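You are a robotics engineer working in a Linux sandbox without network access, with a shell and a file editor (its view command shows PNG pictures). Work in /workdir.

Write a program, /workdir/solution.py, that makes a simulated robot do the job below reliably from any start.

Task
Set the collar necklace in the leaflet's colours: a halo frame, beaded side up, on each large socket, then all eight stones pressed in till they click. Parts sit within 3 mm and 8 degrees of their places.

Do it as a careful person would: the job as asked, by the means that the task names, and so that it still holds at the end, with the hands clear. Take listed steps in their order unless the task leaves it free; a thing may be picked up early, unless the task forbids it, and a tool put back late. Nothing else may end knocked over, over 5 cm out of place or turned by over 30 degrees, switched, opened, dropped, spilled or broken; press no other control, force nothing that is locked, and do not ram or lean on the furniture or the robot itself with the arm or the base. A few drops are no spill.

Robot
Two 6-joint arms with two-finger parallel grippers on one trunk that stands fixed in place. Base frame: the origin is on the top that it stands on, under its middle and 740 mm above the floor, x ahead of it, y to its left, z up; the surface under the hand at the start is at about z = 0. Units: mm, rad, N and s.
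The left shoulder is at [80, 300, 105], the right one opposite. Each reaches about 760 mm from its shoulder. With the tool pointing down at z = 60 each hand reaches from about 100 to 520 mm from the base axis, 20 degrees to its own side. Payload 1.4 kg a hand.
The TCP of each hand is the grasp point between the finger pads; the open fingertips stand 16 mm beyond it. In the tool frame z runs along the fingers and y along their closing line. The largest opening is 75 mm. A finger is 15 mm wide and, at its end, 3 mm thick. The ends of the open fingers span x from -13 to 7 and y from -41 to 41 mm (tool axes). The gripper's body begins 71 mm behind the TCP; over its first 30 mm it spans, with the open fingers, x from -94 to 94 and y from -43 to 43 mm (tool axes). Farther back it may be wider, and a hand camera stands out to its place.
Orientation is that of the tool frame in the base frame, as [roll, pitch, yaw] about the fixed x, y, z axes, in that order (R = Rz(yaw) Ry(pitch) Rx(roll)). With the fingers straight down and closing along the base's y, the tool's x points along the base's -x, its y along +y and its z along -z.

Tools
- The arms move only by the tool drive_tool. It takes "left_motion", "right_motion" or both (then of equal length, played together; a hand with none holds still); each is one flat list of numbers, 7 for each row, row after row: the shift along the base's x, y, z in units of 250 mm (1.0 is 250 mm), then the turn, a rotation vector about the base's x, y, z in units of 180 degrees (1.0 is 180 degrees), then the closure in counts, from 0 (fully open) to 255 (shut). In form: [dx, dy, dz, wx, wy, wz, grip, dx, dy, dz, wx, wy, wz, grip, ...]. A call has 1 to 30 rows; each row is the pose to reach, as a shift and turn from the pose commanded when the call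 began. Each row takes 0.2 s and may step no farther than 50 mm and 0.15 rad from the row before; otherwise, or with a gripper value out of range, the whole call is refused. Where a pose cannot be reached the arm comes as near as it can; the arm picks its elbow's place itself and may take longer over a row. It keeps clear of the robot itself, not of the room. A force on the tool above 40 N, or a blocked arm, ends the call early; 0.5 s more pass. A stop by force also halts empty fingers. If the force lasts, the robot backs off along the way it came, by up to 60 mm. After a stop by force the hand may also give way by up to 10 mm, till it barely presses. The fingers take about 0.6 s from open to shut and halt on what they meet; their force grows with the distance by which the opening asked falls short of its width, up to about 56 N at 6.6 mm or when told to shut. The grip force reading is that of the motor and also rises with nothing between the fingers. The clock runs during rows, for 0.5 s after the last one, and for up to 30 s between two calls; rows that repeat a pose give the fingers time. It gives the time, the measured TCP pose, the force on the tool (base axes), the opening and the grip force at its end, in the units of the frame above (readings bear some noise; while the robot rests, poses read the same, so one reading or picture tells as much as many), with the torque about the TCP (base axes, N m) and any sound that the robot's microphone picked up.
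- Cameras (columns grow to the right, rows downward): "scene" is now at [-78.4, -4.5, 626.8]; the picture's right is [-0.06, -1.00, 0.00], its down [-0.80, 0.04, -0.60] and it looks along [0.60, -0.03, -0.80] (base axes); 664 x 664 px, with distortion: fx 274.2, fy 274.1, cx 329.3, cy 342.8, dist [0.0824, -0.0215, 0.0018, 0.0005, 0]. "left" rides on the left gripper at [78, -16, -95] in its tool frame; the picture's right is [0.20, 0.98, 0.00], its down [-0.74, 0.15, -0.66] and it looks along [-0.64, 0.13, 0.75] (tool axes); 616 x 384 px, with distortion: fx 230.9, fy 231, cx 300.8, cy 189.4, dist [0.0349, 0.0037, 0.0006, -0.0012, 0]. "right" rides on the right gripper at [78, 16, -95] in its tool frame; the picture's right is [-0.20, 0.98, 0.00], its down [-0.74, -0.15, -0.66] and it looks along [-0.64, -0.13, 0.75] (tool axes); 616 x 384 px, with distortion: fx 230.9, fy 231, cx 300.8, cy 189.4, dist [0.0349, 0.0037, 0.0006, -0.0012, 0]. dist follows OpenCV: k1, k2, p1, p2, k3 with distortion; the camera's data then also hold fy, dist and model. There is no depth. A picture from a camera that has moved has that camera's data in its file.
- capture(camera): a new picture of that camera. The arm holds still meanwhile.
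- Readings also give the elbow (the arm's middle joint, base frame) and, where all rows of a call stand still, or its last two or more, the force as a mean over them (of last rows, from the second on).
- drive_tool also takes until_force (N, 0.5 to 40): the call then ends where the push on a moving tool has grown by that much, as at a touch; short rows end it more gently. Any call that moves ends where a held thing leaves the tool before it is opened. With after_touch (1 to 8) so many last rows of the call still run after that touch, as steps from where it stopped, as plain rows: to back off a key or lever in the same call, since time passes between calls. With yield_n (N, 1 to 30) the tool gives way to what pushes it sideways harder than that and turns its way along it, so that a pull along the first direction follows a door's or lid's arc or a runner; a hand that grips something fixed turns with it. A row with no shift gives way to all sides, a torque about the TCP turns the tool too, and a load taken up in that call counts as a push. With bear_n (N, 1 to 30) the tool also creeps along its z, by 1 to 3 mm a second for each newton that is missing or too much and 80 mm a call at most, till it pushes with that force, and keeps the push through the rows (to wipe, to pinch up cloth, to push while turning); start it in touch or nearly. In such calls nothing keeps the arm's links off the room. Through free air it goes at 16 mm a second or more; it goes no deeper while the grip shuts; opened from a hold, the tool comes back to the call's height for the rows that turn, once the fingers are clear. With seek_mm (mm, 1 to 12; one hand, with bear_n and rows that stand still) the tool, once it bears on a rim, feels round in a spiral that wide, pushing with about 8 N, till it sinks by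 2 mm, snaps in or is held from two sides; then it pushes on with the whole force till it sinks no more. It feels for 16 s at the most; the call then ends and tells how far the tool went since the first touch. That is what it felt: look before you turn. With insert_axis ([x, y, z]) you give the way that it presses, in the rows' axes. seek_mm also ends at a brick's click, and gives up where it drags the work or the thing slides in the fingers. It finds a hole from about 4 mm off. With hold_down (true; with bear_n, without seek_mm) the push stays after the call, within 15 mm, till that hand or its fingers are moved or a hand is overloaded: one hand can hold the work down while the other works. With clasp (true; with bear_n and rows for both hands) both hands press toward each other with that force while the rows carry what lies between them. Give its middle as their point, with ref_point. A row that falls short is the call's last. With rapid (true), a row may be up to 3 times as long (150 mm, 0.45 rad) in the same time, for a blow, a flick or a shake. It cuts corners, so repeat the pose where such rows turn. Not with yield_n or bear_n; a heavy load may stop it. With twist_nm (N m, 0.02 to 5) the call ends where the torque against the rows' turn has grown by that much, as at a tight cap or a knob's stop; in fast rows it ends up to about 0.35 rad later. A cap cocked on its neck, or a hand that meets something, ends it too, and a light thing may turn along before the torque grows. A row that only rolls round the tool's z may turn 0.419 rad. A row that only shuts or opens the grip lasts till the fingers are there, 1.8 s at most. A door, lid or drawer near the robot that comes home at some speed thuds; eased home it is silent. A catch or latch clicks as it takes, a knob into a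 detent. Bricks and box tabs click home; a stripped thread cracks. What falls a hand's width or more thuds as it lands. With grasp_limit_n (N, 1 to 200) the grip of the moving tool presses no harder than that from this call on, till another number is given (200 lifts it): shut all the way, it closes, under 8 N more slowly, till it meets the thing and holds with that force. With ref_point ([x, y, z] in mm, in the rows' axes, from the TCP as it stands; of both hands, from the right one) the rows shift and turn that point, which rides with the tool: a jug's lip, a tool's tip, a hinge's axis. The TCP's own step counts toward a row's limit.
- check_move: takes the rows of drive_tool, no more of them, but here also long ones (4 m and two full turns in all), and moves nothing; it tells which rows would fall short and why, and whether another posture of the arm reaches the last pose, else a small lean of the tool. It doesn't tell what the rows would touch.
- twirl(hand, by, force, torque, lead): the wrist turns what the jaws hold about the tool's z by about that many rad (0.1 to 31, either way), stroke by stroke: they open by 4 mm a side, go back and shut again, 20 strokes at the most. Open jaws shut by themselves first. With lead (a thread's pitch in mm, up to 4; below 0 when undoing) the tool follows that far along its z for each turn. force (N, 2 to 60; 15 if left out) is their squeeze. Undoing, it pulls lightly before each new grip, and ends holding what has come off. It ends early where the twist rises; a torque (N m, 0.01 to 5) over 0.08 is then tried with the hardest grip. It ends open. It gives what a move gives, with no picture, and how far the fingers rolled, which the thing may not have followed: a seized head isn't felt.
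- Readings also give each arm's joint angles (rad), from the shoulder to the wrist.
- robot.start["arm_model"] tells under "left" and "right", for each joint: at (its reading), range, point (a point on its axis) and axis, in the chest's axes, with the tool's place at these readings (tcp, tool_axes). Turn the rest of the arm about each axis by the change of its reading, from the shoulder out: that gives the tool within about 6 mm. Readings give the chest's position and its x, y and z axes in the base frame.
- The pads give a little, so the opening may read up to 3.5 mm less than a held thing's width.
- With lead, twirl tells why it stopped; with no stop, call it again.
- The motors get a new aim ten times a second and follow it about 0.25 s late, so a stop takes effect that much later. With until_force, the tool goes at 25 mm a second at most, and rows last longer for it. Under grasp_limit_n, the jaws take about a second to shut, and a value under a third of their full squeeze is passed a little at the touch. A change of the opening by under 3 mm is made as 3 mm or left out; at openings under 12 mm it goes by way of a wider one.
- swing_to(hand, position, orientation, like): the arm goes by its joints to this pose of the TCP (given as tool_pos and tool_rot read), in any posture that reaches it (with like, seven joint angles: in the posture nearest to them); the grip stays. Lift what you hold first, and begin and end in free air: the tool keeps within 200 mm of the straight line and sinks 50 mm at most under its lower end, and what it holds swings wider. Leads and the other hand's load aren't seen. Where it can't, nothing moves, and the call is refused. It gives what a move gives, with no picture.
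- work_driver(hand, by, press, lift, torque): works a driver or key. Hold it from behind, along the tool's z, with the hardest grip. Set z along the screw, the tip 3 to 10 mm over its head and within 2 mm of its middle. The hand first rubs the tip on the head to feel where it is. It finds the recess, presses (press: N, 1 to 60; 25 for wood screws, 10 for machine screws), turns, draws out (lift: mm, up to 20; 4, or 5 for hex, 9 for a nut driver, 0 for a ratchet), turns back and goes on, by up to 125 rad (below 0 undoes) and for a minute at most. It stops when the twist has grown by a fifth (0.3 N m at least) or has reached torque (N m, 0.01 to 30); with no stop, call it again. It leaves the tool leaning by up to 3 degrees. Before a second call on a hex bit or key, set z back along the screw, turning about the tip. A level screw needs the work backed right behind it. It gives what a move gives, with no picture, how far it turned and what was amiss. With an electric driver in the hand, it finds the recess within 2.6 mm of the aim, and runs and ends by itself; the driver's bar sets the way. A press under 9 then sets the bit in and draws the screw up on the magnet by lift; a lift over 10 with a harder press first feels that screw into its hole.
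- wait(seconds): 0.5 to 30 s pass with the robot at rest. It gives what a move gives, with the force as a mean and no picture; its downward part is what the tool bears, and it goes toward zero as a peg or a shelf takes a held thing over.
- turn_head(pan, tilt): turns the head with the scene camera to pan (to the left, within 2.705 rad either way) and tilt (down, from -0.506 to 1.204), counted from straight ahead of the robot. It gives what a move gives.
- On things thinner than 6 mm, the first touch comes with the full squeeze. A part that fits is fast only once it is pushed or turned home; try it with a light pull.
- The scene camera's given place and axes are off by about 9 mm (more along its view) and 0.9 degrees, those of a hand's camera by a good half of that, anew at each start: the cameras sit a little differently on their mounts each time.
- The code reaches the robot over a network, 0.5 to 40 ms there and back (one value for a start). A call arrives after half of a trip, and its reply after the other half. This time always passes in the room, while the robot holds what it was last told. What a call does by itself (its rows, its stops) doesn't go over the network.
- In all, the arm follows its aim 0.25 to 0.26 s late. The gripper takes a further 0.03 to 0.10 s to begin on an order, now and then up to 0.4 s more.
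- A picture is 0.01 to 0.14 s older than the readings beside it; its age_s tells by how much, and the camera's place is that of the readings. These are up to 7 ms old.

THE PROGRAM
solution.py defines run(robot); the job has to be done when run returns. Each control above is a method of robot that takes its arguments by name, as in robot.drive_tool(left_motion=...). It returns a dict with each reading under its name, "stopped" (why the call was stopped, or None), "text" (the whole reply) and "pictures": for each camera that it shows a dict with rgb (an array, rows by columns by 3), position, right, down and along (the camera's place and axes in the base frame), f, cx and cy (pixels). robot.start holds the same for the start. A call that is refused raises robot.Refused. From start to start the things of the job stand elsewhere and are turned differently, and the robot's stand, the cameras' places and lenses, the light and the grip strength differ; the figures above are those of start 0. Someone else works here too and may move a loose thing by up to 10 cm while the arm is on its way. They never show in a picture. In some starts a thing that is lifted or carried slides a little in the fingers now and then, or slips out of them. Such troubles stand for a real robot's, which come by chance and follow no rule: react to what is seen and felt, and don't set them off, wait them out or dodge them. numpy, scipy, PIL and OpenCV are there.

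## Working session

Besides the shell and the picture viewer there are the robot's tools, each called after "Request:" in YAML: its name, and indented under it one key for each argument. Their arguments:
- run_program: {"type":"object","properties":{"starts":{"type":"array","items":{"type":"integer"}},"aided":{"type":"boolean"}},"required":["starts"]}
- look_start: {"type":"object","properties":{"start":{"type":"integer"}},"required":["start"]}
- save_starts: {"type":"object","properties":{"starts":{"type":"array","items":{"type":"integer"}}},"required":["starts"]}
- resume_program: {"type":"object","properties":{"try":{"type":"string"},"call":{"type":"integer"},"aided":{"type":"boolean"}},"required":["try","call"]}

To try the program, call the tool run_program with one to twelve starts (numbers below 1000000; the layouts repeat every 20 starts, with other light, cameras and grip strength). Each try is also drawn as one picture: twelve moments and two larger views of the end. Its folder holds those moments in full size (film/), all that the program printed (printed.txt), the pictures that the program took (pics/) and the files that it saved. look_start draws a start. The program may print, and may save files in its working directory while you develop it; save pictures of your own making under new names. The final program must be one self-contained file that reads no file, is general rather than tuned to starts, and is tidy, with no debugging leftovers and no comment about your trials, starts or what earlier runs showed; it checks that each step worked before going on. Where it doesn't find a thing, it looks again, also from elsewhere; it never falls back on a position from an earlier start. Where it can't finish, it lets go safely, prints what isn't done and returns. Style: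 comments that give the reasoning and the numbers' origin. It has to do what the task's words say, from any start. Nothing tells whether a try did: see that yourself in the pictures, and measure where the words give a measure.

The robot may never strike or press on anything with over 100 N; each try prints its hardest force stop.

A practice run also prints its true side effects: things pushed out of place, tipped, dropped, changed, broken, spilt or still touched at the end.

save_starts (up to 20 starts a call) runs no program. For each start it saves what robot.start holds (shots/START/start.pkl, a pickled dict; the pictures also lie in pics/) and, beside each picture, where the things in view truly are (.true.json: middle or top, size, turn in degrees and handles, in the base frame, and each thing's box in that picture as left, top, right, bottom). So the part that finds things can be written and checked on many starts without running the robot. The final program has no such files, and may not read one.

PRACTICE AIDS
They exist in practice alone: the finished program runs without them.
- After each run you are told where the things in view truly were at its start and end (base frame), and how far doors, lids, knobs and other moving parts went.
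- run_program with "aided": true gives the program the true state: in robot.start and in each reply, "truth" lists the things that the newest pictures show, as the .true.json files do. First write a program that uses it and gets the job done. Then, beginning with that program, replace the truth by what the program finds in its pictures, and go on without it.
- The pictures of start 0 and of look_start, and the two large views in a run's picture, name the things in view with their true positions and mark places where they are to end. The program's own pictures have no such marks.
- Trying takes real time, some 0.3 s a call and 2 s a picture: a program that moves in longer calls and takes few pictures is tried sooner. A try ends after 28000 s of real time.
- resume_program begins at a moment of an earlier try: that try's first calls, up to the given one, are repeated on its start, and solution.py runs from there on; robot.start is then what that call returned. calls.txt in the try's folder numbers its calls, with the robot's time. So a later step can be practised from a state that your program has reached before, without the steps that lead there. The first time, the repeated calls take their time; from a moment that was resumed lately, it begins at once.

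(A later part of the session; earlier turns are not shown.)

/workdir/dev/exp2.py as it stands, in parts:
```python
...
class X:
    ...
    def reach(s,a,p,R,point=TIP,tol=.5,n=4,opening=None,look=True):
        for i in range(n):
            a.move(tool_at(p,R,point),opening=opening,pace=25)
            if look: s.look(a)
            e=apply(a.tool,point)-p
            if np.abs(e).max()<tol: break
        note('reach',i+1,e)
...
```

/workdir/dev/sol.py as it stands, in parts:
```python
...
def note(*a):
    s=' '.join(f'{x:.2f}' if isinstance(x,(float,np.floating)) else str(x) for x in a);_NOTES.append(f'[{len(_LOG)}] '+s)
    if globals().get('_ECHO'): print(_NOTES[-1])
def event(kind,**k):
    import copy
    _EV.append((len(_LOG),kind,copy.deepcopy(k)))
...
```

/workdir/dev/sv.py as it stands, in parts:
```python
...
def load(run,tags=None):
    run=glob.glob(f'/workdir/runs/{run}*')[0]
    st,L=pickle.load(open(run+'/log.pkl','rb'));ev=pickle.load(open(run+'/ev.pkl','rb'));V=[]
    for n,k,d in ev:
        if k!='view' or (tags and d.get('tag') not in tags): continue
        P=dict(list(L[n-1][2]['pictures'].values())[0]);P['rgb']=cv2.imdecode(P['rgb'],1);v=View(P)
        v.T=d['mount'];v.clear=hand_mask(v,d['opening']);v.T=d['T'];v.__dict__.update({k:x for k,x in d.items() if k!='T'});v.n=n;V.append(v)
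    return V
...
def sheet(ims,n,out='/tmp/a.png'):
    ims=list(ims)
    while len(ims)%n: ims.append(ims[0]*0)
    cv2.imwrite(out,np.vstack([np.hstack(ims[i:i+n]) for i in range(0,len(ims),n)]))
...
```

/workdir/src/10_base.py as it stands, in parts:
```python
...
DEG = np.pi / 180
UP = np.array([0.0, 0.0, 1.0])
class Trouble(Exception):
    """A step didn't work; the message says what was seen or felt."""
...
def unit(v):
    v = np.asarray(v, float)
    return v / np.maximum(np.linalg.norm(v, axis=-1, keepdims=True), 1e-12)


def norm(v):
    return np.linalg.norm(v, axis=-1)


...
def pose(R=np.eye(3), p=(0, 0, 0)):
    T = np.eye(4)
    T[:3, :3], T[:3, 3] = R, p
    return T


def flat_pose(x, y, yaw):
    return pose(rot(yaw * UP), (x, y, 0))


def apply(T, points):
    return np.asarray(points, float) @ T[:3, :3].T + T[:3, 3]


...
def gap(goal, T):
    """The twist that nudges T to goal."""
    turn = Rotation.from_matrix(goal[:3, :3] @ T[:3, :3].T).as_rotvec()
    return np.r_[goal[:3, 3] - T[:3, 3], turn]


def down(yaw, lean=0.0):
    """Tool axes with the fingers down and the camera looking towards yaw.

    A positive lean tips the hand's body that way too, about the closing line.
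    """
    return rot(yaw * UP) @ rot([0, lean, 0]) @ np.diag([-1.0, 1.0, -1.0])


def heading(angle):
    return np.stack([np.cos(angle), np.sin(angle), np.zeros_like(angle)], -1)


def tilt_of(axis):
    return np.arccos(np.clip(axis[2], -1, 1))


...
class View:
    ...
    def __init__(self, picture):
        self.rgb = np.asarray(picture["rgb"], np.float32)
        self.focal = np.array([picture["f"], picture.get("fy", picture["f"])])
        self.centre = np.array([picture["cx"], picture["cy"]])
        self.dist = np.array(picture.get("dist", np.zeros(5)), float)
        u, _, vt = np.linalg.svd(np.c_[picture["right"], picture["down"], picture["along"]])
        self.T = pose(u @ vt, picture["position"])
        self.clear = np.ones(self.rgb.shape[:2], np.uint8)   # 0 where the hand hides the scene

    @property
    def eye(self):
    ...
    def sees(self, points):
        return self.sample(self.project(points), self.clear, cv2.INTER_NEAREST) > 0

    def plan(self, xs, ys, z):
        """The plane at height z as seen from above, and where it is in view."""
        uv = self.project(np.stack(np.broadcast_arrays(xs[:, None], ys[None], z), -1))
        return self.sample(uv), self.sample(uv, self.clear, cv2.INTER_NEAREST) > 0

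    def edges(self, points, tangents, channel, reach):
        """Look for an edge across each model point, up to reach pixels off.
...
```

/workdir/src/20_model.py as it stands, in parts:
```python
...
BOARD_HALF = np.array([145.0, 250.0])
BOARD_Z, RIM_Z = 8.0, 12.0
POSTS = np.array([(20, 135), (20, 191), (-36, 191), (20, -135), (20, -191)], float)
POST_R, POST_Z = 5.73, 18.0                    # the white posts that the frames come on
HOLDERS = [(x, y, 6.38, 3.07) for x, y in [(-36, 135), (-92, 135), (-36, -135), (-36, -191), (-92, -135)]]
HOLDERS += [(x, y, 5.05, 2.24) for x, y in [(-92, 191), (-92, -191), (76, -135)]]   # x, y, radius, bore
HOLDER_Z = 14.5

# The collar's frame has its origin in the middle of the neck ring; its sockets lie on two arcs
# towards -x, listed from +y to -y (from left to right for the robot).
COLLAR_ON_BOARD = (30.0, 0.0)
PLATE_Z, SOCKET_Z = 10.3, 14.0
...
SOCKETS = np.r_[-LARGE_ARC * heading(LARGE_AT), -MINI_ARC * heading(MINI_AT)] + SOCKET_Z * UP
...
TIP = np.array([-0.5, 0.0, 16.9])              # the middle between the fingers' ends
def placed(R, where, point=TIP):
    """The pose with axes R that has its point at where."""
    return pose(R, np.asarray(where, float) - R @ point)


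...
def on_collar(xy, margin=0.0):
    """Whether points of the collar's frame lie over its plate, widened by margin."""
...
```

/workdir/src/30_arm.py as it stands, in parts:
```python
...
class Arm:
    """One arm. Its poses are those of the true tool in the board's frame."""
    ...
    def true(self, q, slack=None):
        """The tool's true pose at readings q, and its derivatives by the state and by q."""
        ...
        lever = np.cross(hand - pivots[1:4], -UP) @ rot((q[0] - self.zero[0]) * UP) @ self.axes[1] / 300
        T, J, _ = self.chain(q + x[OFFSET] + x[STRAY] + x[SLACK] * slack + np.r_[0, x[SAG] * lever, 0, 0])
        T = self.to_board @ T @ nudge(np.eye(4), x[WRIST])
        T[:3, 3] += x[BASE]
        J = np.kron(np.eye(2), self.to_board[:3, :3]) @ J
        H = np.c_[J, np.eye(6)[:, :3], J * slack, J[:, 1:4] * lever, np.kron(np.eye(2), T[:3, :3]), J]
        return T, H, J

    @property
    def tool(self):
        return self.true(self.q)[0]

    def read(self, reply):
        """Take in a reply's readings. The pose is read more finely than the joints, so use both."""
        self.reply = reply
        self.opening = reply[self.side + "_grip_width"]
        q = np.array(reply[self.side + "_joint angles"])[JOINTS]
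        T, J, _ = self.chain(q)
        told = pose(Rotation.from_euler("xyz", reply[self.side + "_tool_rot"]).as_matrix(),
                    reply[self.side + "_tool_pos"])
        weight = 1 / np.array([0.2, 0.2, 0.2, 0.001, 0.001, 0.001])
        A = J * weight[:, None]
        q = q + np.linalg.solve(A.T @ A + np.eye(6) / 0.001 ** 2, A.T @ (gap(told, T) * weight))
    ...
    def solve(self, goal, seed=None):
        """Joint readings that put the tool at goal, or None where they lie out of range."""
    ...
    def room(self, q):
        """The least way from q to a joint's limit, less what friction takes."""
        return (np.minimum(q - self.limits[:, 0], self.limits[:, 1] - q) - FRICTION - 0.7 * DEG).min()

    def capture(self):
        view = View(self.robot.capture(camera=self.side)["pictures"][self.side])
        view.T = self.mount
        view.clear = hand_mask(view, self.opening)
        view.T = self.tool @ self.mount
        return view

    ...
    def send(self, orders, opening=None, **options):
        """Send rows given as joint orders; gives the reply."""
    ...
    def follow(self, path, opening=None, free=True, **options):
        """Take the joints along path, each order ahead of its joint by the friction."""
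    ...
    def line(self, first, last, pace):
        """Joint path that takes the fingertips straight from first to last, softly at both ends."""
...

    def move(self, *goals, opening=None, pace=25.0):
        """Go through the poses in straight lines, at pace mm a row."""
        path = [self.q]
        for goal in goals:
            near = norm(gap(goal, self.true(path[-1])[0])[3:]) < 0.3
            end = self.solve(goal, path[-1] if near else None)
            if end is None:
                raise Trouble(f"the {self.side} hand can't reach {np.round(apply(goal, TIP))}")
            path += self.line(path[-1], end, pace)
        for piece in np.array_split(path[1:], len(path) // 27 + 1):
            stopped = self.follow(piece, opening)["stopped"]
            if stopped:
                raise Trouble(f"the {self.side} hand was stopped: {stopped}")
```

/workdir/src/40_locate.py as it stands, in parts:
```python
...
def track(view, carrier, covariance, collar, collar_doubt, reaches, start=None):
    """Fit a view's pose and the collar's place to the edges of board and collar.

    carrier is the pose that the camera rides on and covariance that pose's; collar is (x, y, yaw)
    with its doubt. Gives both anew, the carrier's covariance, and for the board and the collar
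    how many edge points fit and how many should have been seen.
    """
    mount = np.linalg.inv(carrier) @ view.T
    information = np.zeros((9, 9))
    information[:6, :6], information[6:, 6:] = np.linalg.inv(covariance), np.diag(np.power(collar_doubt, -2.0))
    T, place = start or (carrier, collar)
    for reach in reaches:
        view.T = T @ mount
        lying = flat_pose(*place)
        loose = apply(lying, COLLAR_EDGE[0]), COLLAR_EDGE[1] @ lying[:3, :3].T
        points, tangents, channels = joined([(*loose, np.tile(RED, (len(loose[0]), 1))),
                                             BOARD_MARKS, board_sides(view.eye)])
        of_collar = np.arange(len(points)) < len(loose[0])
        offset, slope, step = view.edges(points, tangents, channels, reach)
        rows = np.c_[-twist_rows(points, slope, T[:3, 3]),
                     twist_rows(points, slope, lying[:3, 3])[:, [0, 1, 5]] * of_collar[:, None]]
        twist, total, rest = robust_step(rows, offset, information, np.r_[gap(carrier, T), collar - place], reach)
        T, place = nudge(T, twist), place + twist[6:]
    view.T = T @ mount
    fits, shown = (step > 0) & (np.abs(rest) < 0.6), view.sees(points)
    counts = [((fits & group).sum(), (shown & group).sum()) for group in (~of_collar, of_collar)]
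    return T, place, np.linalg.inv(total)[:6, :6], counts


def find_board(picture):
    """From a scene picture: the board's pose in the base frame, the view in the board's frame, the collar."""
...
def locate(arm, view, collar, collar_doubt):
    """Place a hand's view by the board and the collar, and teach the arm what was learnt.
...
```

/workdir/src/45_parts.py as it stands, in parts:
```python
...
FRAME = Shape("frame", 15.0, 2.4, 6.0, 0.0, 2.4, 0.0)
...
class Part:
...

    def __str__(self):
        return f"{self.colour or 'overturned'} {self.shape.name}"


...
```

View /tmp/a.png

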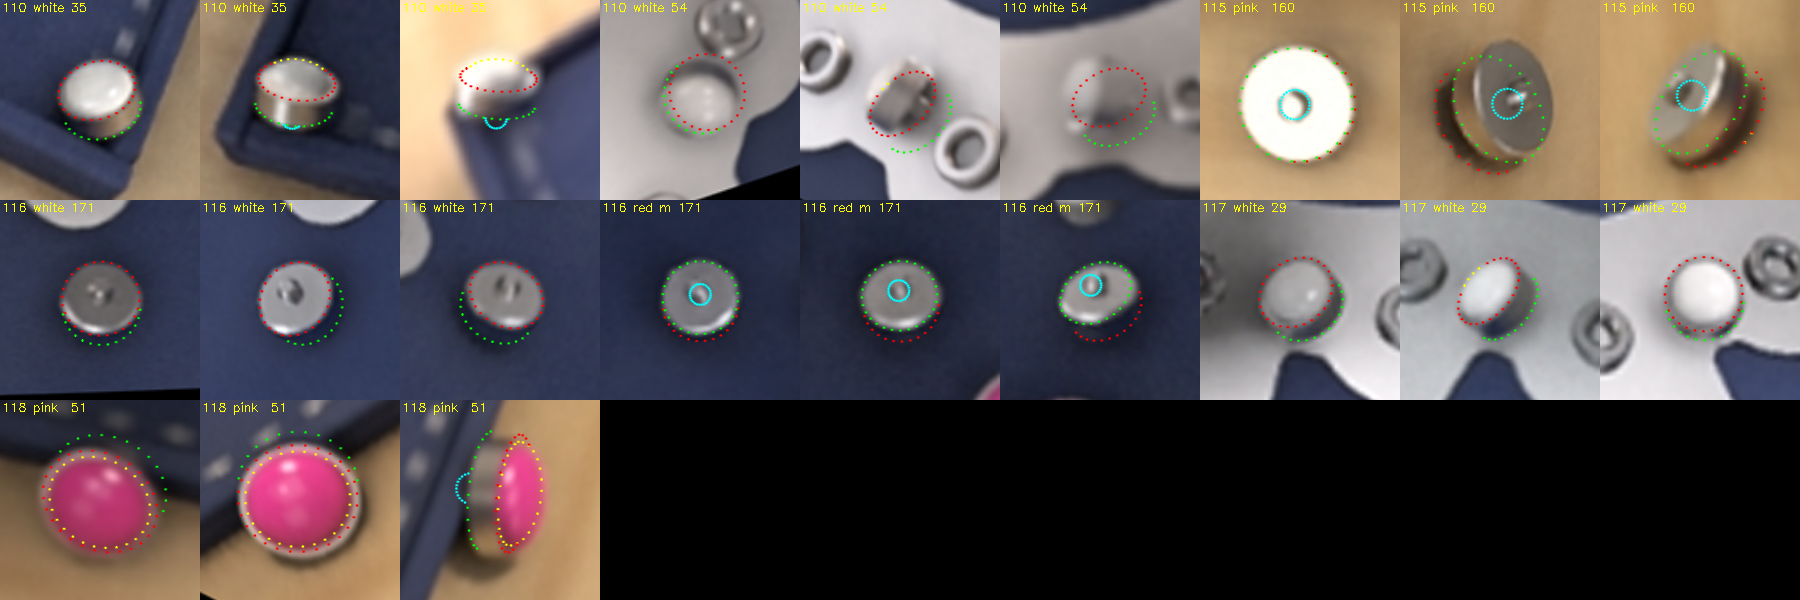

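```bash
cd /workdir && python3 - <<'E'
s=open('src/30_arm.py').read()
i=s.index('    def move(self, *goals')
s=s[:i]+'''    def route(self, goals, pace):
        """Joint path through the poses in straight lines, at pace mm a row; None if out of reach."""
        path = [self.q]
        for goal in goals:
            near = norm(gap(goal, self.true(path[-1])[0])[3:]) < 0.3
            end = self.solve(goal, path[-1] if near else None)
            if end is None:
                return None
            path += self.line(path[-1], end, pace)
        return path[1:]

    def play(self, path, opening=None):
        if path is None:
            raise Trouble(f"the {self.side} hand can't reach where it should go")
        for piece in np.array_split(path, len(path) // 24 + 1):
            stopped = self.follow(piece, opening)["stopped"]
            if stopped:
                raise Trouble(f"the {self.side} hand was stopped: {stopped}")

    def move(self, goal, opening=None, pace=12.0):
        self.play(self.route([goal], pace), opening)

'''
open('src/30_arm.py','w').write(s)
s=open('src/40_locate.py').read()
s=s.replace('''        of_collar = np.arange(len(points)) < len(loose[0])
        offset, slope, step = view.edges(points, tangents, channels, reach)
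''','''        of_collar = np.arange(len(points)) < len(loose[0])
        offset, slope, step = view.edges(points, tangents, channels, reach)
        shown = view.sees(points)
        for centre, radius in view.hidden:
            shown &= norm(np.cross(unit(points - view.eye), centre - view.eye)) > radius
        slope = slope * shown[:, None]
''').replace('''    fits, shown = (step > 0) & (np.abs(rest) < 0.6), view.sees(points)
''','''    fits = shown & (step > 0) & (np.abs(rest) < 0.6)
''')
open('src/40_locate.py','w').write(s)
s=open('src/10_base.py').read()
s=s.replace('''# 0 where the hand hides the scene
''','''# 0 where the hand hides the scene
        self.hidden = []                                     # balls round parts that hide edges
''')
open('src/10_base.py','w').write(s)
s=open('src/20_model.py').read()
s=s.replace('''HOLDER_Z = 14.5
''','''HOLDER_Z = 14.5
RIM_WIDTH = 6.0
LEAFLET_X, LEAFLET_LEAN = 174.0, 36 * DEG      # its lower edge behind the board, and how it leans back
''')
open('src/20_model.py','w').write(s)
E
cat > src/50_ground.py <<'E'

# ------------------------------------------------------- room for the hands

class Ground:
    """A height map of everything that a hand could touch, in cells of 1 mm."""
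    LOW, CELLS = np.array([-480.0, -640.0]), (860, 1280)

    def __init__(self, collar, robot_parts, parts=()):
        xs, ys = (low + np.arange(count) for low, count in zip(self.LOW, self.CELLS))
        beyond = np.maximum(np.abs(xs)[:, None] - BOARD_HALF[0], np.abs(ys) - BOARD_HALF[1])
        self.z = np.where(beyond > 0, 0, np.where(beyond > -RIM_WIDTH, RIM_Z, BOARD_Z)).astype(np.float32)
        self.z += np.maximum(xs - LEAFLET_X + 4, 0)[:, None] / np.tan(LEAFLET_LEAN)
        lying = flat_pose(*collar)
        cells = np.round(collar[:2] - self.LOW).astype(int) + np.mgrid[-135:136, -135:136].reshape(2, -1).T
        cells = cells[on_collar((cells + self.LOW - collar[:2]) @ lying[:2, :2])]
        self.z[tuple(cells.T)] = np.maximum(self.z[tuple(cells.T)], PLATE_Z)
        self.flat = self.z.copy()
        discs = [(*p[:2], 4.5, SOCKET_Z) for p in apply(lying, SOCKETS)]
        discs += [(*p, POST_R, POST_Z) for p in POSTS] + [(x, y, r, HOLDER_Z) for x, y, r, _ in HOLDERS]
        discs += [(*p.centre[:2], p.shape.radius, p.top) for p in parts] + list(robot_parts)
        for x, y, radius, z in discs:
            rows, columns = (np.flatnonzero(np.abs(d) <= radius) for d in (xs - x, ys - y))
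            inside = np.hypot(xs[rows, None] - x, ys[columns] - y) <= radius
            self.z[np.ix_(rows, columns)] = np.maximum(self.z[np.ix_(rows, columns)], z * inside)
        self.wide = {0: self.z}

    def height(self, points, margin=0, layer=None):
        """The highest thing within margin of each point."""
        if margin not in self.wide:
            disc = cv2.getStructuringElement(cv2.MORPH_ELLIPSE, (2 * margin + 1,) * 2)
            self.wide[margin] = cv2.dilate(self.z, disc)
        cell = np.clip(np.round(np.asarray(points)[..., :2] - self.LOW), 0, np.array(self.CELLS) - 1).astype(int)
        return (self.wide[margin] if layer is None else layer)[cell[..., 0], cell[..., 1]]

    def support(self, points):
        """The height of the table, the board or the collar's plate."""
        return self.height(points, layer=self.flat)

    def depth(self, points, margin=0):
        return (self.height(points, margin) - points[..., 2]).max()

    def crowding(self, T, shut, opening):
        """The cost of a pose for a hand that opens between two widths; infinite where it would hit."""
        if self.depth(apply(T, BODY), 8) > -3:
            return np.inf
        fingers = apply(T, finger_cloud(shut, opening))
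        depths = np.array([self.depth(fingers, margin) for margin in (0, 1, 2, 4)])
        return np.inf if depths[0] > 1.2 else np.clip(depths - 0.3, 0, 1.5) @ [3.0, 2.0, 1.0, 0.3]


def finger_cloud(shut, opening):
    """Points on both fingers as they move between two widths."""
    points = []
    for z, far, thick in ((16.5, -5.5, 3.0), (12, -9, 3.7), (6, -14, 4.7), (-11, -30, 7.6), (-35, -51, 17.5)):
        xs, ys = np.linspace(far, 6.2, 7), np.linspace(shut / 2, opening / 2 + thick, 4)
        points.append(np.stack(np.broadcast_arrays(xs[:, None], np.r_[ys, -ys], z), -1).reshape(-1, 3))
    return np.concatenate(points)


# The gripper's body as the robot's data give it, and the wrist behind it.
BODY = np.array([(x, y, z) for x in np.linspace(-94, 94, 9) for y in np.linspace(-43, 43, 5) for z in (-71, -101)]
                + [(x, y, -170) for x in (-50, 50) for y in (-45, 45)])
E
cat > src/60_bench.py <<'E'

# ----------------------------------------------------- looking and travelling

CARRY_Z = 38.0            # fingertips in transit: a held stone clears one on the rim by 7 mm and can't fall far
YAWS = np.arange(-180, 180, 15) * DEG


def raised(T, z):
    """T lifted till its fingertips are at least at z."""
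    return pose(T[:3, :3], T[:3, 3] + max(z - apply(T, TIP)[2], 0) * UP)


class Bench:
    """Both arms and what is known of the things before them."""

    def __init__(self, robot):
        self.robot = robot
        self.board, self.scene, self.collar = find_board(robot.start["pictures"]["scene"])
        self.arms = [Arm(robot, side, self.board) for side in ("left", "right")]
        self.working = None       # the arm that is out over the board
        self.parts = []

    def socket(self, k):
        return apply(flat_pose(*self.collar), SOCKETS[k])

    def ground(self, without=None):
        mast = np.linalg.inv(self.board)[:2, 3]
        robot_parts = [(*mast, 58, 700)] + [(*arm.foot[:2], 52, 250) for arm in self.arms]
        return Ground(self.collar, robot_parts, [p for p in self.parts if p is not without])

    def look(self, arm, held=None):
        """Take a picture with a hand's camera, and place it, the arm and the collar by it."""
        view = arm.capture()
        view.hidden = [(p.centre, p.shape.radius + 1.5) for p in self.parts + [held] * bool(held)
                       if p.shape is not FRAME or norm(POSTS - p.centre[:2]).min() > 3]
        collar = locate(arm, view, self.collar, (1, 1, DEG))
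        if collar is not None:
            self.collar = collar
        event('view',T=view.T,side=arm.side,mount=arm.mount,opening=arm.opening,collar=self.collar,placed=view.placed,tag=getattr(self,'tag',''))  #dbg
        return view

    def strain(self, arm, T):
        """The cost of a pose for an arm: near its limits, stretched out or across the other's side."""
        side = apply(self.board, T[:3, 3])[1] * (1 if arm.side == "left" else -1)
        q = arm.solve(T) if side > -170 and norm(T[:2, 3] - arm.foot[:2]) < 620 else None
        if q is None or arm.room(q) < 2 * DEG or q[2] > 2.6:
            return np.inf
        return (max(1 - arm.room(q) / (12 * DEG), 0) + 2 * max(q[2] - 2.0, 0) + max(-side, 0) / 150
                + 0.25 * abs(q[5]))

    @staticmethod
    def cheapest(options, extra):
        """Of (cost, option) pairs, the cheapest once extra(option), which is slow, is added."""
        best = np.inf, None
        for cost, option in sorted(options, key=lambda pair: pair[0]):
            if cost >= best[0]:
                break
            cost += extra(option)
            if cost < best[0]:
                best = cost, option
        return best

    def park(self, arm):
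        """Draw an arm back beside its own foot, out of the other's way and the head camera's."""
        out = 1 if arm.side == "left" else -1
        goal = np.linalg.inv(self.board) @ placed(down(0.2 * out, -25 * DEG), arm.pivots[0] * [1, 1, 0]
                                                  + [170, 35 * out, 125])
        self.working = arm
        self.travel(arm, goal)
        self.working = None

    def travel(self, arm, goal, opening=None, pace=30.0):
        """Lift the hand, take it round whatever is in the way, and let it down to goal."""
        if self.working not in (None, arm):
            self.park(self.working)
        self.working = arm
        ground, here = self.ground(), arm.tool
        if apply(here, TIP)[2] < CARRY_Z - 6:
            arm.move(raised(here, CARRY_Z), pace=9)
            here = arm.tool
        over = raised(goal, CARRY_Z)
        hub = arm.foot + 290 * unit([1, -0.5 * np.sign(arm.foot[1] - self.arms[arm is self.arms[0]].foot[1]), 0])
        hub[2] = max(55, min(apply(here, TIP)[2], apply(over, TIP)[2]))
        halfway = placed(here[:3, :3], apply(over, TIP)), placed(over[:3, :3], apply(here, TIP))
        best = np.inf, None
        for via in ([], halfway[:1], halfway[1:], [placed(down(0), hub)],
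                    [placed(here[:3, :3], hub), placed(over[:3, :3], hub)]):
            path = arm.route(list(via) + [over], pace)
            if path:
                depth = max(ground.depth(apply(arm.true(q)[0], np.r_[BODY, [TIP]]), 8) for q in path)
                best = min(best, (depth, path), key=lambda pair: pair[0])
                if depth < 0:
                    break
        note('travel',arm.side,apply(goal,TIP),'depth',best[0],len(via))  #dbg
        arm.play(best[1] if best[0] < 6 else None, opening)
        if over[2, 3] > goal[2, 3] + 0.5:
            arm.move(goal)

    def viewpoint(self, point, arms, height, earlier=()):
        """An arm and a pose from which its camera sees point well, and from a new side."""
        ground, options = self.ground(), []
        for arm in arms:
            for yaw in YAWS:
                for lean in np.array([0, -15, -30]) * DEG:
                    # The camera sees best a little behind the fingertips; if need be it looks past them.
                    for ahead, cost in ((0.45 * height - 5, 0), (-30, 1.0), (-110, 2.5)):
                        T = placed(down(yaw, lean), np.r_[point[:2], height] + ahead * heading(yaw))
                        sight = unit(apply(T, arm.mount[:3, 3]) - point)
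                        cost += sum(2.5 * max(1 - norm(sight - unit(v.eye - point)) / 0.65, 0) for v in earlier)
                        # The board's middle in view places the picture best.
                        cost += 0.4 * (1 + heading(yaw)[:2] @ unit(point[:2] - self.collar[:2])) * min(
                            norm(point[:2] - self.collar[:2]) / 150, 1)
                        options.append((cost + abs(lean) / (50 * DEG) + 0.6 * (arm is not self.working), (arm, T)))
        return self.cheapest(options, lambda o: ground.crowding(o[1], 0, 0) + self.strain(*o))[1]
E
cat > dev/exp4.py <<'E'

def run(robot):
    b=Bench(robot);T={}
    def grab():
        for t in robot.truth or []: T[(t['name'],tuple(np.round(t['centre'])))]=t
    grab()
    for a in b.arms: a.send([a.order],0);b.park(a)
    robot.capture(camera='scene');grab()
    b.tag='survey';V=[]
    for a in b.arms:
        W=[]
        for i in range(2):
            _,P=b.viewpoint(b.socket(2),[a],65,W);b.travel(a,P,0);W.append(b.look(a));grab()
        V+=W
        for y in (240,120,0,-120,-240):
            for x in (-190,-80,30,130):
                p=np.array([x,y*(1 if a.side=='left' else -1),10.])
                if min(b.arms,key=lambda c:norm(c.foot-p)) is not a: continue
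                W=[v for v in V if v.placed and norm(v.eye-p)<235 and v.sees(p+np.array([[25,0,0],[-25,0,0],[0,25,0],[0,-25,0]])).all()]
                if len(W)<2:
                    o=b.viewpoint(p,[a],55,W)
                    if o: b.travel(*o,0);V.append(b.look(a));grab()
                    else: note('no view',p)
    print('survey',len(V))
    B=np.r_[[t for t in T.values() if 'board' in t['name']][0]['centre'][:2],0]
    S=[(t['name'],np.array(t['centre'])-B,t['tilt']) for t in T.values() if 'snap' in t['name']];event('truth',S=S)
    for n,c,t in sorted(S,key=lambda s:s[1][1]):
        W=[];b.tag='close'
        for i in range(3):
            o=b.viewpoint(c,b.arms,38,W)
            if o: b.travel(*o,30);W.append(b.look(o[0]))
E
python3 - <<'E'
s=open('/workdir/src/45_parts.py').read()
s=s.replace('''    def __str__(self):''','''    @property
    def top(self):
        tilt = tilt_of(self.axis)
        shape, cos, sin = self.shape, np.cos(tilt), np.sin(tilt)
        return self.centre[2] + max(shape.dome * cos, -shape.foot * cos, shape.radius * sin + max(-shape.rim * cos, 0))

    def __str__(self):''')
open('/workdir/src/45_parts.py','w').write(s)
E
python3 dev/build.py dev/exp4.py; cat > /tmp/t.py <<'E'
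import sys,time;sys.path.insert(0,'/workdir/dev')
from sv import *
st,L=pickle.load(open('/workdir/runs/009_start116/log.pkl','rb'))
class R: start=st
b=Bench(R);t=time.time();g=b.ground();print(time.time()-t)
for p in ([-50,0,10],[-190,240,10],[130,0,10],[-190,-120,10]):
    t=time.time();a,T=b.viewpoint(np.array(p,float),b.arms,55);print(a.side,apply(T,TIP),T[:3,2],time.time()-t)
V=load('009_start116');xs=np.arange(-160,-110,.25);ys=np.arange(-200,-80,.25);xs2=np.arange(120,170,.25)
o=[np.clip(V[i].plan(x,ys,12)[0],0,255).astype(np.uint8)[::-1,::-1,::-1].copy() for i,x in ((9,xs),(12,xs),(17,xs2),(20,xs2))]
for im,x in zip(o,(xs,xs,xs2,xs2)):
    for e in (145,139):
        r=len(x)-1-np.argmin(abs(abs(x)-e));im[r,::6]=(0,255,255)
sheet([np.clip(i*1.5,0,255).astype(np.uint8) for i in o],2)
E
python3 /tmp/t.py
```

```text
0.029096126556396484
right [-32.9    9.87  55.  ] [ 0.  0. -1.] 0.12337541580200195
left [-180.12  222.9    55.  ] [ 0.  0. -1.] 0.0730752944946289
right [116.03  13.97  55.  ] [ 0.  0. -1.] 0.66326904296875
right [-190.   -100.25   55.  ] [ 0.  0. -1.] 0.2576944828033447
```

View /tmp/a.png

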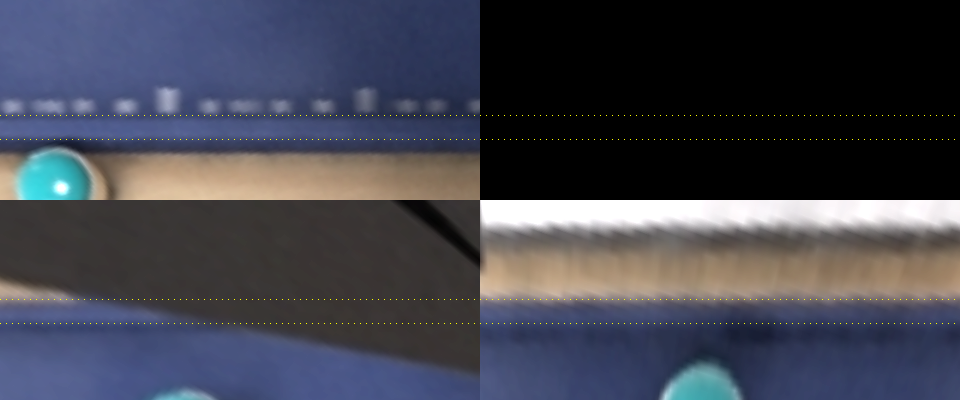

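Request:
run_program:
  starts: [130,135,136,137,139,124]
  aided: true

```text
start 130: the program ran to its end; ended at 2 s after 1 calls; force stops 0; side effects: none; picture: runs/010_start130/film.png
truly, at the start (base frame, mm): gold halo frame middle [337.0, 33.0, 17.0], turned -90.0 degrees; black halo frame middle [337.0, 89.0, 17.0], turned -90.0 degrees; gold halo frame middle [337.0, -293.0, 17.0], turned -90.0 degrees; black halo frame middle [337.0, -237.0, 17.0], turned -90.0 degrees; gold halo frame middle [281.0, 89.0, 17.0], turned -90.0 degrees; teal snap stone middle [444.0, -59.0, 15.0], turned 40.0 degrees; pink snap stone middle [325.0, -102.0, 15.0], turned -31.0 degrees; purple snap stone middle [400.0, -58.0, 15.0], turned 57.0 degrees; pink snap stone middle [174.0, -109.0, 19.0], turned 69.0 degrees; teal snap stone middle [257.0, -31.0, 15.0], turned -136.0 degrees; white mini snap middle [182.0, 135.0, 13.0], turned -87.0 degrees; red mini snap middle [258.0, -319.0, 14.0], turned 78.0 degrees; white mini snap middle [289.0, -156.0, 14.0], turned -150.0 degrees; necklace project board middle [317.0, -102.0, 9.0], turned -90.0 degrees; collar necklace middle [313.0, -102.0, 11.0], turned -90.0 degrees; necklace leaflet middle [587.0, -102.0, 133.0], turned -90.0 degrees
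truly, at the end (base frame, mm): gold halo frame middle [337.0, 33.0, 17.0], turned -90.0 degrees; black halo frame middle [337.0, 89.0, 17.0], turned -90.0 degrees; gold halo frame middle [337.0, -293.0, 17.0], turned -90.0 degrees; black halo frame middle [337.0, -237.0, 17.0], turned -90.0 degrees; gold halo frame middle [281.0, 89.0, 17.0], turned -90.0 degrees; teal snap stone middle [444.0, -59.0, 15.0], turned 40.0 degrees; pink snap stone middle [325.0, -102.0, 15.0], turned -31.0 degrees; purple snap stone middle [400.0, -58.0, 15.0], turned 57.0 degrees; pink snap stone middle [174.0, -109.0, 19.0], turned 69.0 degrees; teal snap stone middle [257.0, -31.0, 15.0], turned -136.0 degrees; white mini snap middle [182.0, 135.0, 13.0], turned -87.0 degrees; red mini snap middle [258.0, -319.0, 14.0], turned 78.0 degrees; white mini snap middle [289.0, -156.0, 14.0], turned -150.0 degrees; necklace project board middle [317.0, -102.0, 9.0], turned -90.0 degrees; collar necklace middle [313.0, -102.0, 11.0], turned -90.0 degrees; necklace leaflet middle [587.0, -102.0, 133.0], turned -90.0 degrees
Traceback (most recent call last):
  File "solution.py", line 1098, in run
    try: _run(_Spy(robot))
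         ~~~~^^^^^^^^^^^^^
  File "solution.py", line 1051, in run
    for a in b.arms: a.send([a.order],0);b.park(a)
                                         ~~~~~~^^^
  File "solution.py", line 999, in park
    self.travel(arm, goal)
    ~~~~~~~~~~~^^^^^^^^^^^
  File "solution.py", line 1025, in travel
    arm.play(best[1] if best[0] < 6 else None, opening)
    ~~~~~~~~^^^^^^^^^^^^^^^^^^^^^^^^^^^^^^^^^^^^^^^^^^^
  File "solution.py", line 538, in play
    raise Trouble(f"the {self.side} hand can't reach where it should go")
<run_path>.Trouble: the left hand can't reach where it should go

calls 1 real s 1 cpu 1

start 135: the program ran to its end; ended at 2 s after 1 calls; force stops 0; side effects: none; picture: runs/010_start135/film.png
truly, at the start (base frame, mm): gold halo frame middle [387.0, 83.0, 17.0], turned -90.0 degrees; black halo frame middle [387.0, 139.0, 17.0], turned -90.0 degrees; gold halo frame middle [387.0, -243.0, 17.0], turned -90.0 degrees; black halo frame middle [387.0, -187.0, 17.0], turned -90.0 degrees; gold halo frame middle [331.0, 139.0, 17.0], turned -90.0 degrees; teal snap stone middle [345.0, 1.0, 17.0], turned 5.0 degrees; pink snap stone middle [393.0, -17.0, 15.0], turned 7.0 degrees; purple snap stone middle [387.0, -136.0, 15.0], turned 169.0 degrees; pink snap stone middle [192.0, -3.0, 7.0], turned -157.0 degrees; teal snap stone middle [321.0, 235.0, 7.0], turned 27.0 degrees; white mini snap middle [297.0, -122.0, 14.0], turned -67.0 degrees; red mini snap middle [151.0, -143.0, 6.0], turned 65.0 degrees; white mini snap middle [430.0, -113.0, 14.0], turned -116.0 degrees; necklace project board middle [367.0, -52.0, 9.0], turned -90.0 degrees; collar necklace middle [363.0, -52.0, 11.0], turned -90.0 degrees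; necklace leaflet middle [637.0, -52.0, 133.0], turned -90.0 degrees
truly, at the end (base frame, mm): gold halo frame middle [387.0, 83.0, 17.0], turned -90.0 degrees; black halo frame middle [387.0, 139.0, 17.0], turned -90.0 degrees; gold halo frame middle [387.0, -243.0, 17.0], turned -90.0 degrees; black halo frame middle [387.0, -187.0, 17.0], turned -90.0 degrees; gold halo frame middle [331.0, 139.0, 17.0], turned -90.0 degrees; teal snap stone middle [345.0, 1.0, 17.0], turned 5.0 degrees; pink snap stone middle [393.0, -17.0, 15.0], turned 7.0 degrees; purple snap stone middle [387.0, -136.0, 15.0], turned 169.0 degrees; pink snap stone middle [192.0, -3.0, 7.0], turned -157.0 degrees; teal snap stone middle [321.0, 235.0, 7.0], turned 27.0 degrees; white mini snap middle [297.0, -122.0, 14.0], turned -67.0 degrees; red mini snap middle [151.0, -143.0, 6.0], turned 65.0 degrees; white mini snap middle [430.0, -113.0, 14.0], turned -116.0 degrees; necklace project board middle [367.0, -52.0, 9.0], turned -90.0 degrees; collar necklace middle [363.0, -52.0, 11.0], turned -90.0 degrees; necklace leaflet middle [637.0, -52.0, 133.0], turned -90.0 degrees
Traceback (most recent call last):
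  File "solution.py", line 1098, in run
    try: _run(_Spy(robot))
         ~~~~^^^^^^^^^^^^^
  File "solution.py", line 1051, in run
    for a in b.arms: a.send([a.order],0);b.park(a)
                                         ~~~~~~^^^
  File "solution.py", line 999, in park
    self.travel(arm, goal)
    ~~~~~~~~~~~^^^^^^^^^^^
  File "solution.py", line 1025, in travel
    arm.play(best[1] if best[0] < 6 else None, opening)
    ~~~~~~~~^^^^^^^^^^^^^^^^^^^^^^^^^^^^^^^^^^^^^^^^^^^
  File "solution.py", line 538, in play
    raise Trouble(f"the {self.side} hand can't reach where it should go")
<run_path>.Trouble: the left hand can't reach where it should go

calls 1 real s 1 cpu 1

start 136: the program ran to its end; ended at 2 s after 1 calls; force stops 0; side effects: none; picture: runs/010_start136/film.png
truly, at the start (base frame, mm): gold halo frame middle [387.0, -17.0, 17.0], turned -90.0 degrees; black halo frame middle [387.0, 39.0, 17.0], turned -90.0 degrees; gold halo frame middle [387.0, -343.0, 17.0], turned -90.0 degrees; black halo frame middle [387.0, -287.0, 17.0], turned -90.0 degrees; gold halo frame middle [331.0, 39.0, 17.0], turned -90.0 degrees; teal snap stone middle [476.0, -286.0, 15.0], turned -8.0 degrees; pink snap stone middle [444.0, -22.0, 15.0], turned -151.0 degrees; purple snap stone middle [427.0, -236.0, 15.0], turned -18.0 degrees; pink snap stone middle [274.0, -37.0, 15.0], turned 178.0 degrees; teal snap stone middle [211.0, -244.0, 7.0], turned -71.0 degrees; white mini snap middle [260.0, -117.0, 14.0], turned -112.0 degrees; red mini snap middle [305.0, -31.0, 14.0], turned -115.0 degrees; white mini snap middle [495.0, -117.0, 14.0], turned -63.0 degrees; necklace project board middle [367.0, -152.0, 9.0], turned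 -90.0 degrees; collar necklace middle [363.0, -152.0, 11.0], turned -90.0 degrees; necklace leaflet middle [637.0, -152.0, 133.0], turned -90.0 degrees
truly, at the end (base frame, mm): gold halo frame middle [387.0, -17.0, 17.0], turned -90.0 degrees; black halo frame middle [387.0, 39.0, 17.0], turned -90.0 degrees; gold halo frame middle [387.0, -343.0, 17.0], turned -90.0 degrees; black halo frame middle [387.0, -287.0, 17.0], turned -90.0 degrees; gold halo frame middle [331.0, 39.0, 17.0], turned -90.0 degrees; teal snap stone middle [476.0, -286.0, 15.0], turned -8.0 degrees; pink snap stone middle [444.0, -22.0, 15.0], turned -151.0 degrees; purple snap stone middle [427.0, -236.0, 15.0], turned -18.0 degrees; pink snap stone middle [274.0, -37.0, 15.0], turned 178.0 degrees; teal snap stone middle [211.0, -244.0, 7.0], turned -71.0 degrees; white mini snap middle [260.0, -117.0, 14.0], turned -112.0 degrees; red mini snap middle [305.0, -31.0, 14.0], turned -115.0 degrees; white mini snap middle [495.0, -117.0, 14.0], turned -63.0 degrees; necklace project board middle [367.0, -152.0, 9.0], turned -90.0 degrees; collar necklace middle [363.0, -152.0, 11.0], turned -90.0 degrees; necklace leaflet middle [637.0, -152.0, 133.0], turned -90.0 degrees
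Traceback (most recent call last):
  File "solution.py", line 1098, in run
    try: _run(_Spy(robot))
         ~~~~^^^^^^^^^^^^^
  File "solution.py", line 1051, in run
    for a in b.arms: a.send([a.order],0);b.park(a)
                                         ~~~~~~^^^
  File "solution.py", line 999, in park
    self.travel(arm, goal)
    ~~~~~~~~~~~^^^^^^^^^^^
  File "solution.py", line 1025, in travel
    arm.play(best[1] if best[0] < 6 else None, opening)
    ~~~~~~~~^^^^^^^^^^^^^^^^^^^^^^^^^^^^^^^^^^^^^^^^^^^
  File "solution.py", line 538, in play
    raise Trouble(f"the {self.side} hand can't reach where it should go")
<run_path>.Trouble: the left hand can't reach where it should go

calls 1 real s 1 cpu 1

start 137: the program ran to its end; ended at 2 s after 1 calls; force stops 0; side effects: none; picture: runs/010_start137/film.png
truly, at the start (base frame, mm): gold halo frame middle [287.0, 33.0, 17.0], turned -90.0 degrees; black halo frame middle [287.0, 89.0, 17.0], turned -90.0 degrees; gold halo frame middle [287.0, -293.0, 17.0], turned -90.0 degrees; black halo frame middle [287.0, -237.0, 17.0], turned -90.0 degrees; gold halo frame middle [231.0, 89.0, 17.0], turned -90.0 degrees; teal snap stone middle [337.0, -302.0, 15.0], turned 149.0 degrees; pink snap stone middle [269.0, -22.0, 15.0], turned 65.0 degrees; purple snap stone middle [410.0, -64.0, 19.0], turned 59.0 degrees; pink snap stone middle [131.0, -101.0, 15.0], turned -96.0 degrees; teal snap stone middle [197.0, -130.0, 17.0], turned 40.0 degrees; white mini snap middle [217.0, -83.0, 15.0], turned 120.0 degrees; red mini snap middle [114.0, -207.0, 5.0], turned 65.0 degrees; white mini snap middle [291.0, -149.0, 14.0], turned 31.0 degrees; necklace leaflet middle [537.0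, -102.0, 133.0], turned -90.0 degrees; necklace project board middle [267.0, -102.0, 9.0], turned -90.0 degrees; collar necklace middle [263.0, -102.0, 11.0], turned -90.0 degrees
truly, at the end (base frame, mm): gold halo frame middle [287.0, 33.0, 17.0], turned -90.0 degrees; black halo frame middle [287.0, 89.0, 17.0], turned -90.0 degrees; gold halo frame middle [287.0, -293.0, 17.0], turned -90.0 degrees; black halo frame middle [287.0, -237.0, 17.0], turned -90.0 degrees; gold halo frame middle [231.0, 89.0, 17.0], turned -90.0 degrees; teal snap stone middle [337.0, -302.0, 15.0], turned 149.0 degrees; pink snap stone middle [269.0, -22.0, 15.0], turned 65.0 degrees; purple snap stone middle [410.0, -64.0, 19.0], turned 59.0 degrees; pink snap stone middle [131.0, -101.0, 15.0], turned -96.0 degrees; teal snap stone middle [197.0, -130.0, 17.0], turned 40.0 degrees; white mini snap middle [217.0, -83.0, 15.0], turned 120.0 degrees; red mini snap middle [114.0, -207.0, 5.0], turned 65.0 degrees; white mini snap middle [291.0, -149.0, 14.0], turned 31.0 degrees; necklace leaflet middle [537.0, -102.0, 133.0], turned -90.0 degrees; necklace project board middle [267.0, -102.0, 9.0], turned -90.0 degrees; collar necklace middle [263.0, -102.0, 11.0], turned -90.0 degrees
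Traceback (most recent call last):
  File "solution.py", line 1098, in run
    try: _run(_Spy(robot))
         ~~~~^^^^^^^^^^^^^
  File "solution.py", line 1051, in run
    for a in b.arms: a.send([a.order],0);b.park(a)
                                         ~~~~~~^^^
  File "solution.py", line 999, in park
    self.travel(arm, goal)
    ~~~~~~~~~~~^^^^^^^^^^^
  File "solution.py", line 1025, in travel
    arm.play(best[1] if best[0] < 6 else None, opening)
    ~~~~~~~~^^^^^^^^^^^^^^^^^^^^^^^^^^^^^^^^^^^^^^^^^^^
  File "solution.py", line 538, in play
    raise Trouble(f"the {self.side} hand can't reach where it should go")
<run_path>.Trouble: the left hand can't reach where it should go

calls 1 real s 1 cpu 1

start 139: the program ran to its end; ended at 2 s after 1 calls; force stops 0; side effects: none; picture: runs/010_start139/film.png
truly, at the start (base frame, mm): gold halo frame middle [387.0, 83.0, 17.0], turned -90.0 degrees; black halo frame middle [387.0, 139.0, 17.0], turned -90.0 degrees; gold halo frame middle [387.0, -243.0, 17.0], turned -90.0 degrees; black halo frame middle [387.0, -187.0, 17.0], turned -90.0 degrees; gold halo frame middle [331.0, 139.0, 17.0], turned -90.0 degrees; teal snap stone middle [476.0, -256.0, 15.0], turned -116.0 degrees; pink snap stone middle [501.0, -108.0, 17.0], turned 45.0 degrees; purple snap stone middle [368.0, -90.0, 15.0], turned 83.0 degrees; pink snap stone middle [310.0, -86.0, 17.0], turned 39.0 degrees; teal snap stone middle [238.0, 235.0, 7.0], turned 149.0 degrees; white mini snap middle [68.0, 100.0, 6.0], turned 152.0 degrees; red mini snap middle [208.0, -201.0, 6.0], turned 95.0 degrees; white mini snap middle [450.0, -15.0, 16.0], turned -173.0 degrees; necklace project board middle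 [367.0, -52.0, 9.0], turned -90.0 degrees; collar necklace middle [363.0, -52.0, 11.0], turned -90.0 degrees; necklace leaflet middle [637.0, -52.0, 133.0], turned -90.0 degrees
truly, at the end (base frame, mm): gold halo frame middle [387.0, 83.0, 17.0], turned -90.0 degrees; black halo frame middle [387.0, 139.0, 17.0], turned -90.0 degrees; gold halo frame middle [387.0, -243.0, 17.0], turned -90.0 degrees; black halo frame middle [387.0, -187.0, 17.0], turned -90.0 degrees; gold halo frame middle [331.0, 139.0, 17.0], turned -90.0 degrees; teal snap stone middle [476.0, -256.0, 15.0], turned -116.0 degrees; pink snap stone middle [501.0, -108.0, 17.0], turned 45.0 degrees; purple snap stone middle [368.0, -90.0, 15.0], turned 83.0 degrees; pink snap stone middle [310.0, -86.0, 17.0], turned 39.0 degrees; teal snap stone middle [238.0, 235.0, 7.0], turned 149.0 degrees; white mini snap middle [68.0, 100.0, 6.0], turned 152.0 degrees; red mini snap middle [208.0, -201.0, 6.0], turned 95.0 degrees; white mini snap middle [450.0, -15.0, 16.0], turned -173.0 degrees; necklace project board middle [367.0, -52.0, 9.0], turned -90.0 degrees; collar necklace middle [363.0, -52.0, 11.0], turned -90.0 degrees; necklace leaflet middle [637.0, -52.0, 133.0], turned -90.0 degrees
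Traceback (most recent call last):
  File "solution.py", line 1098, in run
    try: _run(_Spy(robot))
         ~~~~^^^^^^^^^^^^^
  File "solution.py", line 1051, in run
    for a in b.arms: a.send([a.order],0);b.park(a)
                                         ~~~~~~^^^
  File "solution.py", line 999, in park
    self.travel(arm, goal)
    ~~~~~~~~~~~^^^^^^^^^^^
  File "solution.py", line 1025, in travel
    arm.play(best[1] if best[0] < 6 else None, opening)
    ~~~~~~~~^^^^^^^^^^^^^^^^^^^^^^^^^^^^^^^^^^^^^^^^^^^
  File "solution.py", line 538, in play
    raise Trouble(f"the {self.side} hand can't reach where it should go")
<run_path>.Trouble: the left hand can't reach where it should go

calls 1 real s 1 cpu 1

start 124: the program ran to its end; ended at 2 s after 1 calls; force stops 0; side effects: none; picture: runs/010_start124/film.png
truly, at the start (base frame, mm): gold halo frame middle [337.0, 33.0, 17.0], turned -90.0 degrees; black halo frame middle [337.0, 89.0, 17.0], turned -90.0 degrees; gold halo frame middle [337.0, -293.0, 17.0], turned -90.0 degrees; black halo frame middle [337.0, -237.0, 17.0], turned -90.0 degrees; gold halo frame middle [281.0, 89.0, 17.0], turned -90.0 degrees; teal snap stone middle [339.0, -172.0, 15.0], turned -166.0 degrees; pink snap stone middle [322.0, -32.0, 15.0], turned 76.0 degrees; purple snap stone middle [415.0, -295.0, 15.0], turned -45.0 degrees; pink snap stone middle [219.0, -132.0, 15.0], turned -125.0 degrees; teal snap stone middle [179.0, 154.0, 9.0], turned 71.0 degrees; white mini snap middle [212.0, -67.0, 14.0], turned -103.0 degrees; red mini snap middle [203.0, -210.0, 14.0], turned -33.0 degrees; white mini snap middle [428.0, 1.0, 14.0], turned -26.0 degrees; necklace project board middle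 [317.0, -102.0, 9.0], turned -90.0 degrees; collar necklace middle [313.0, -102.0, 11.0], turned -90.0 degrees; necklace leaflet middle [587.0, -102.0, 133.0], turned -90.0 degrees
truly, at the end (base frame, mm): gold halo frame middle [337.0, 33.0, 17.0], turned -90.0 degrees; black halo frame middle [337.0, 89.0, 17.0], turned -90.0 degrees; gold halo frame middle [337.0, -293.0, 17.0], turned -90.0 degrees; black halo frame middle [337.0, -237.0, 17.0], turned -90.0 degrees; gold halo frame middle [281.0, 89.0, 17.0], turned -90.0 degrees; teal snap stone middle [339.0, -172.0, 15.0], turned -166.0 degrees; pink snap stone middle [322.0, -32.0, 15.0], turned 76.0 degrees; purple snap stone middle [415.0, -295.0, 15.0], turned -45.0 degrees; pink snap stone middle [219.0, -132.0, 15.0], turned -125.0 degrees; teal snap stone middle [179.0, 154.0, 9.0], turned 71.0 degrees; white mini snap middle [212.0, -67.0, 14.0], turned -103.0 degrees; red mini snap middle [203.0, -210.0, 14.0], turned -33.0 degrees; white mini snap middle [428.0, 1.0, 14.0], turned -26.0 degrees; necklace project board middle [317.0, -102.0, 9.0], turned -90.0 degrees; collar necklace middle [313.0, -102.0, 11.0], turned -90.0 degrees; necklace leaflet middle [587.0, -102.0, 133.0], turned -90.0 degrees
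Traceback (most recent call last):
  File "solution.py", line 1098, in run
    try: _run(_Spy(robot))
         ~~~~^^^^^^^^^^^^^
  File "solution.py", line 1051, in run
    for a in b.arms: a.send([a.order],0);b.park(a)
                                         ~~~~~~^^^
  File "solution.py", line 999, in park
    self.travel(arm, goal)
    ~~~~~~~~~~~^^^^^^^^^^^
  File "solution.py", line 1025, in travel
    arm.play(best[1] if best[0] < 6 else None, opening)
    ~~~~~~~~^^^^^^^^^^^^^^^^^^^^^^^^^^^^^^^^^^^^^^^^^^^
  File "solution.py", line 538, in play
    raise Trouble(f"the {self.side} hand can't reach where it should go")
<run_path>.Trouble: the left hand can't reach where it should go

calls 1 real s 1 cpu 1
```

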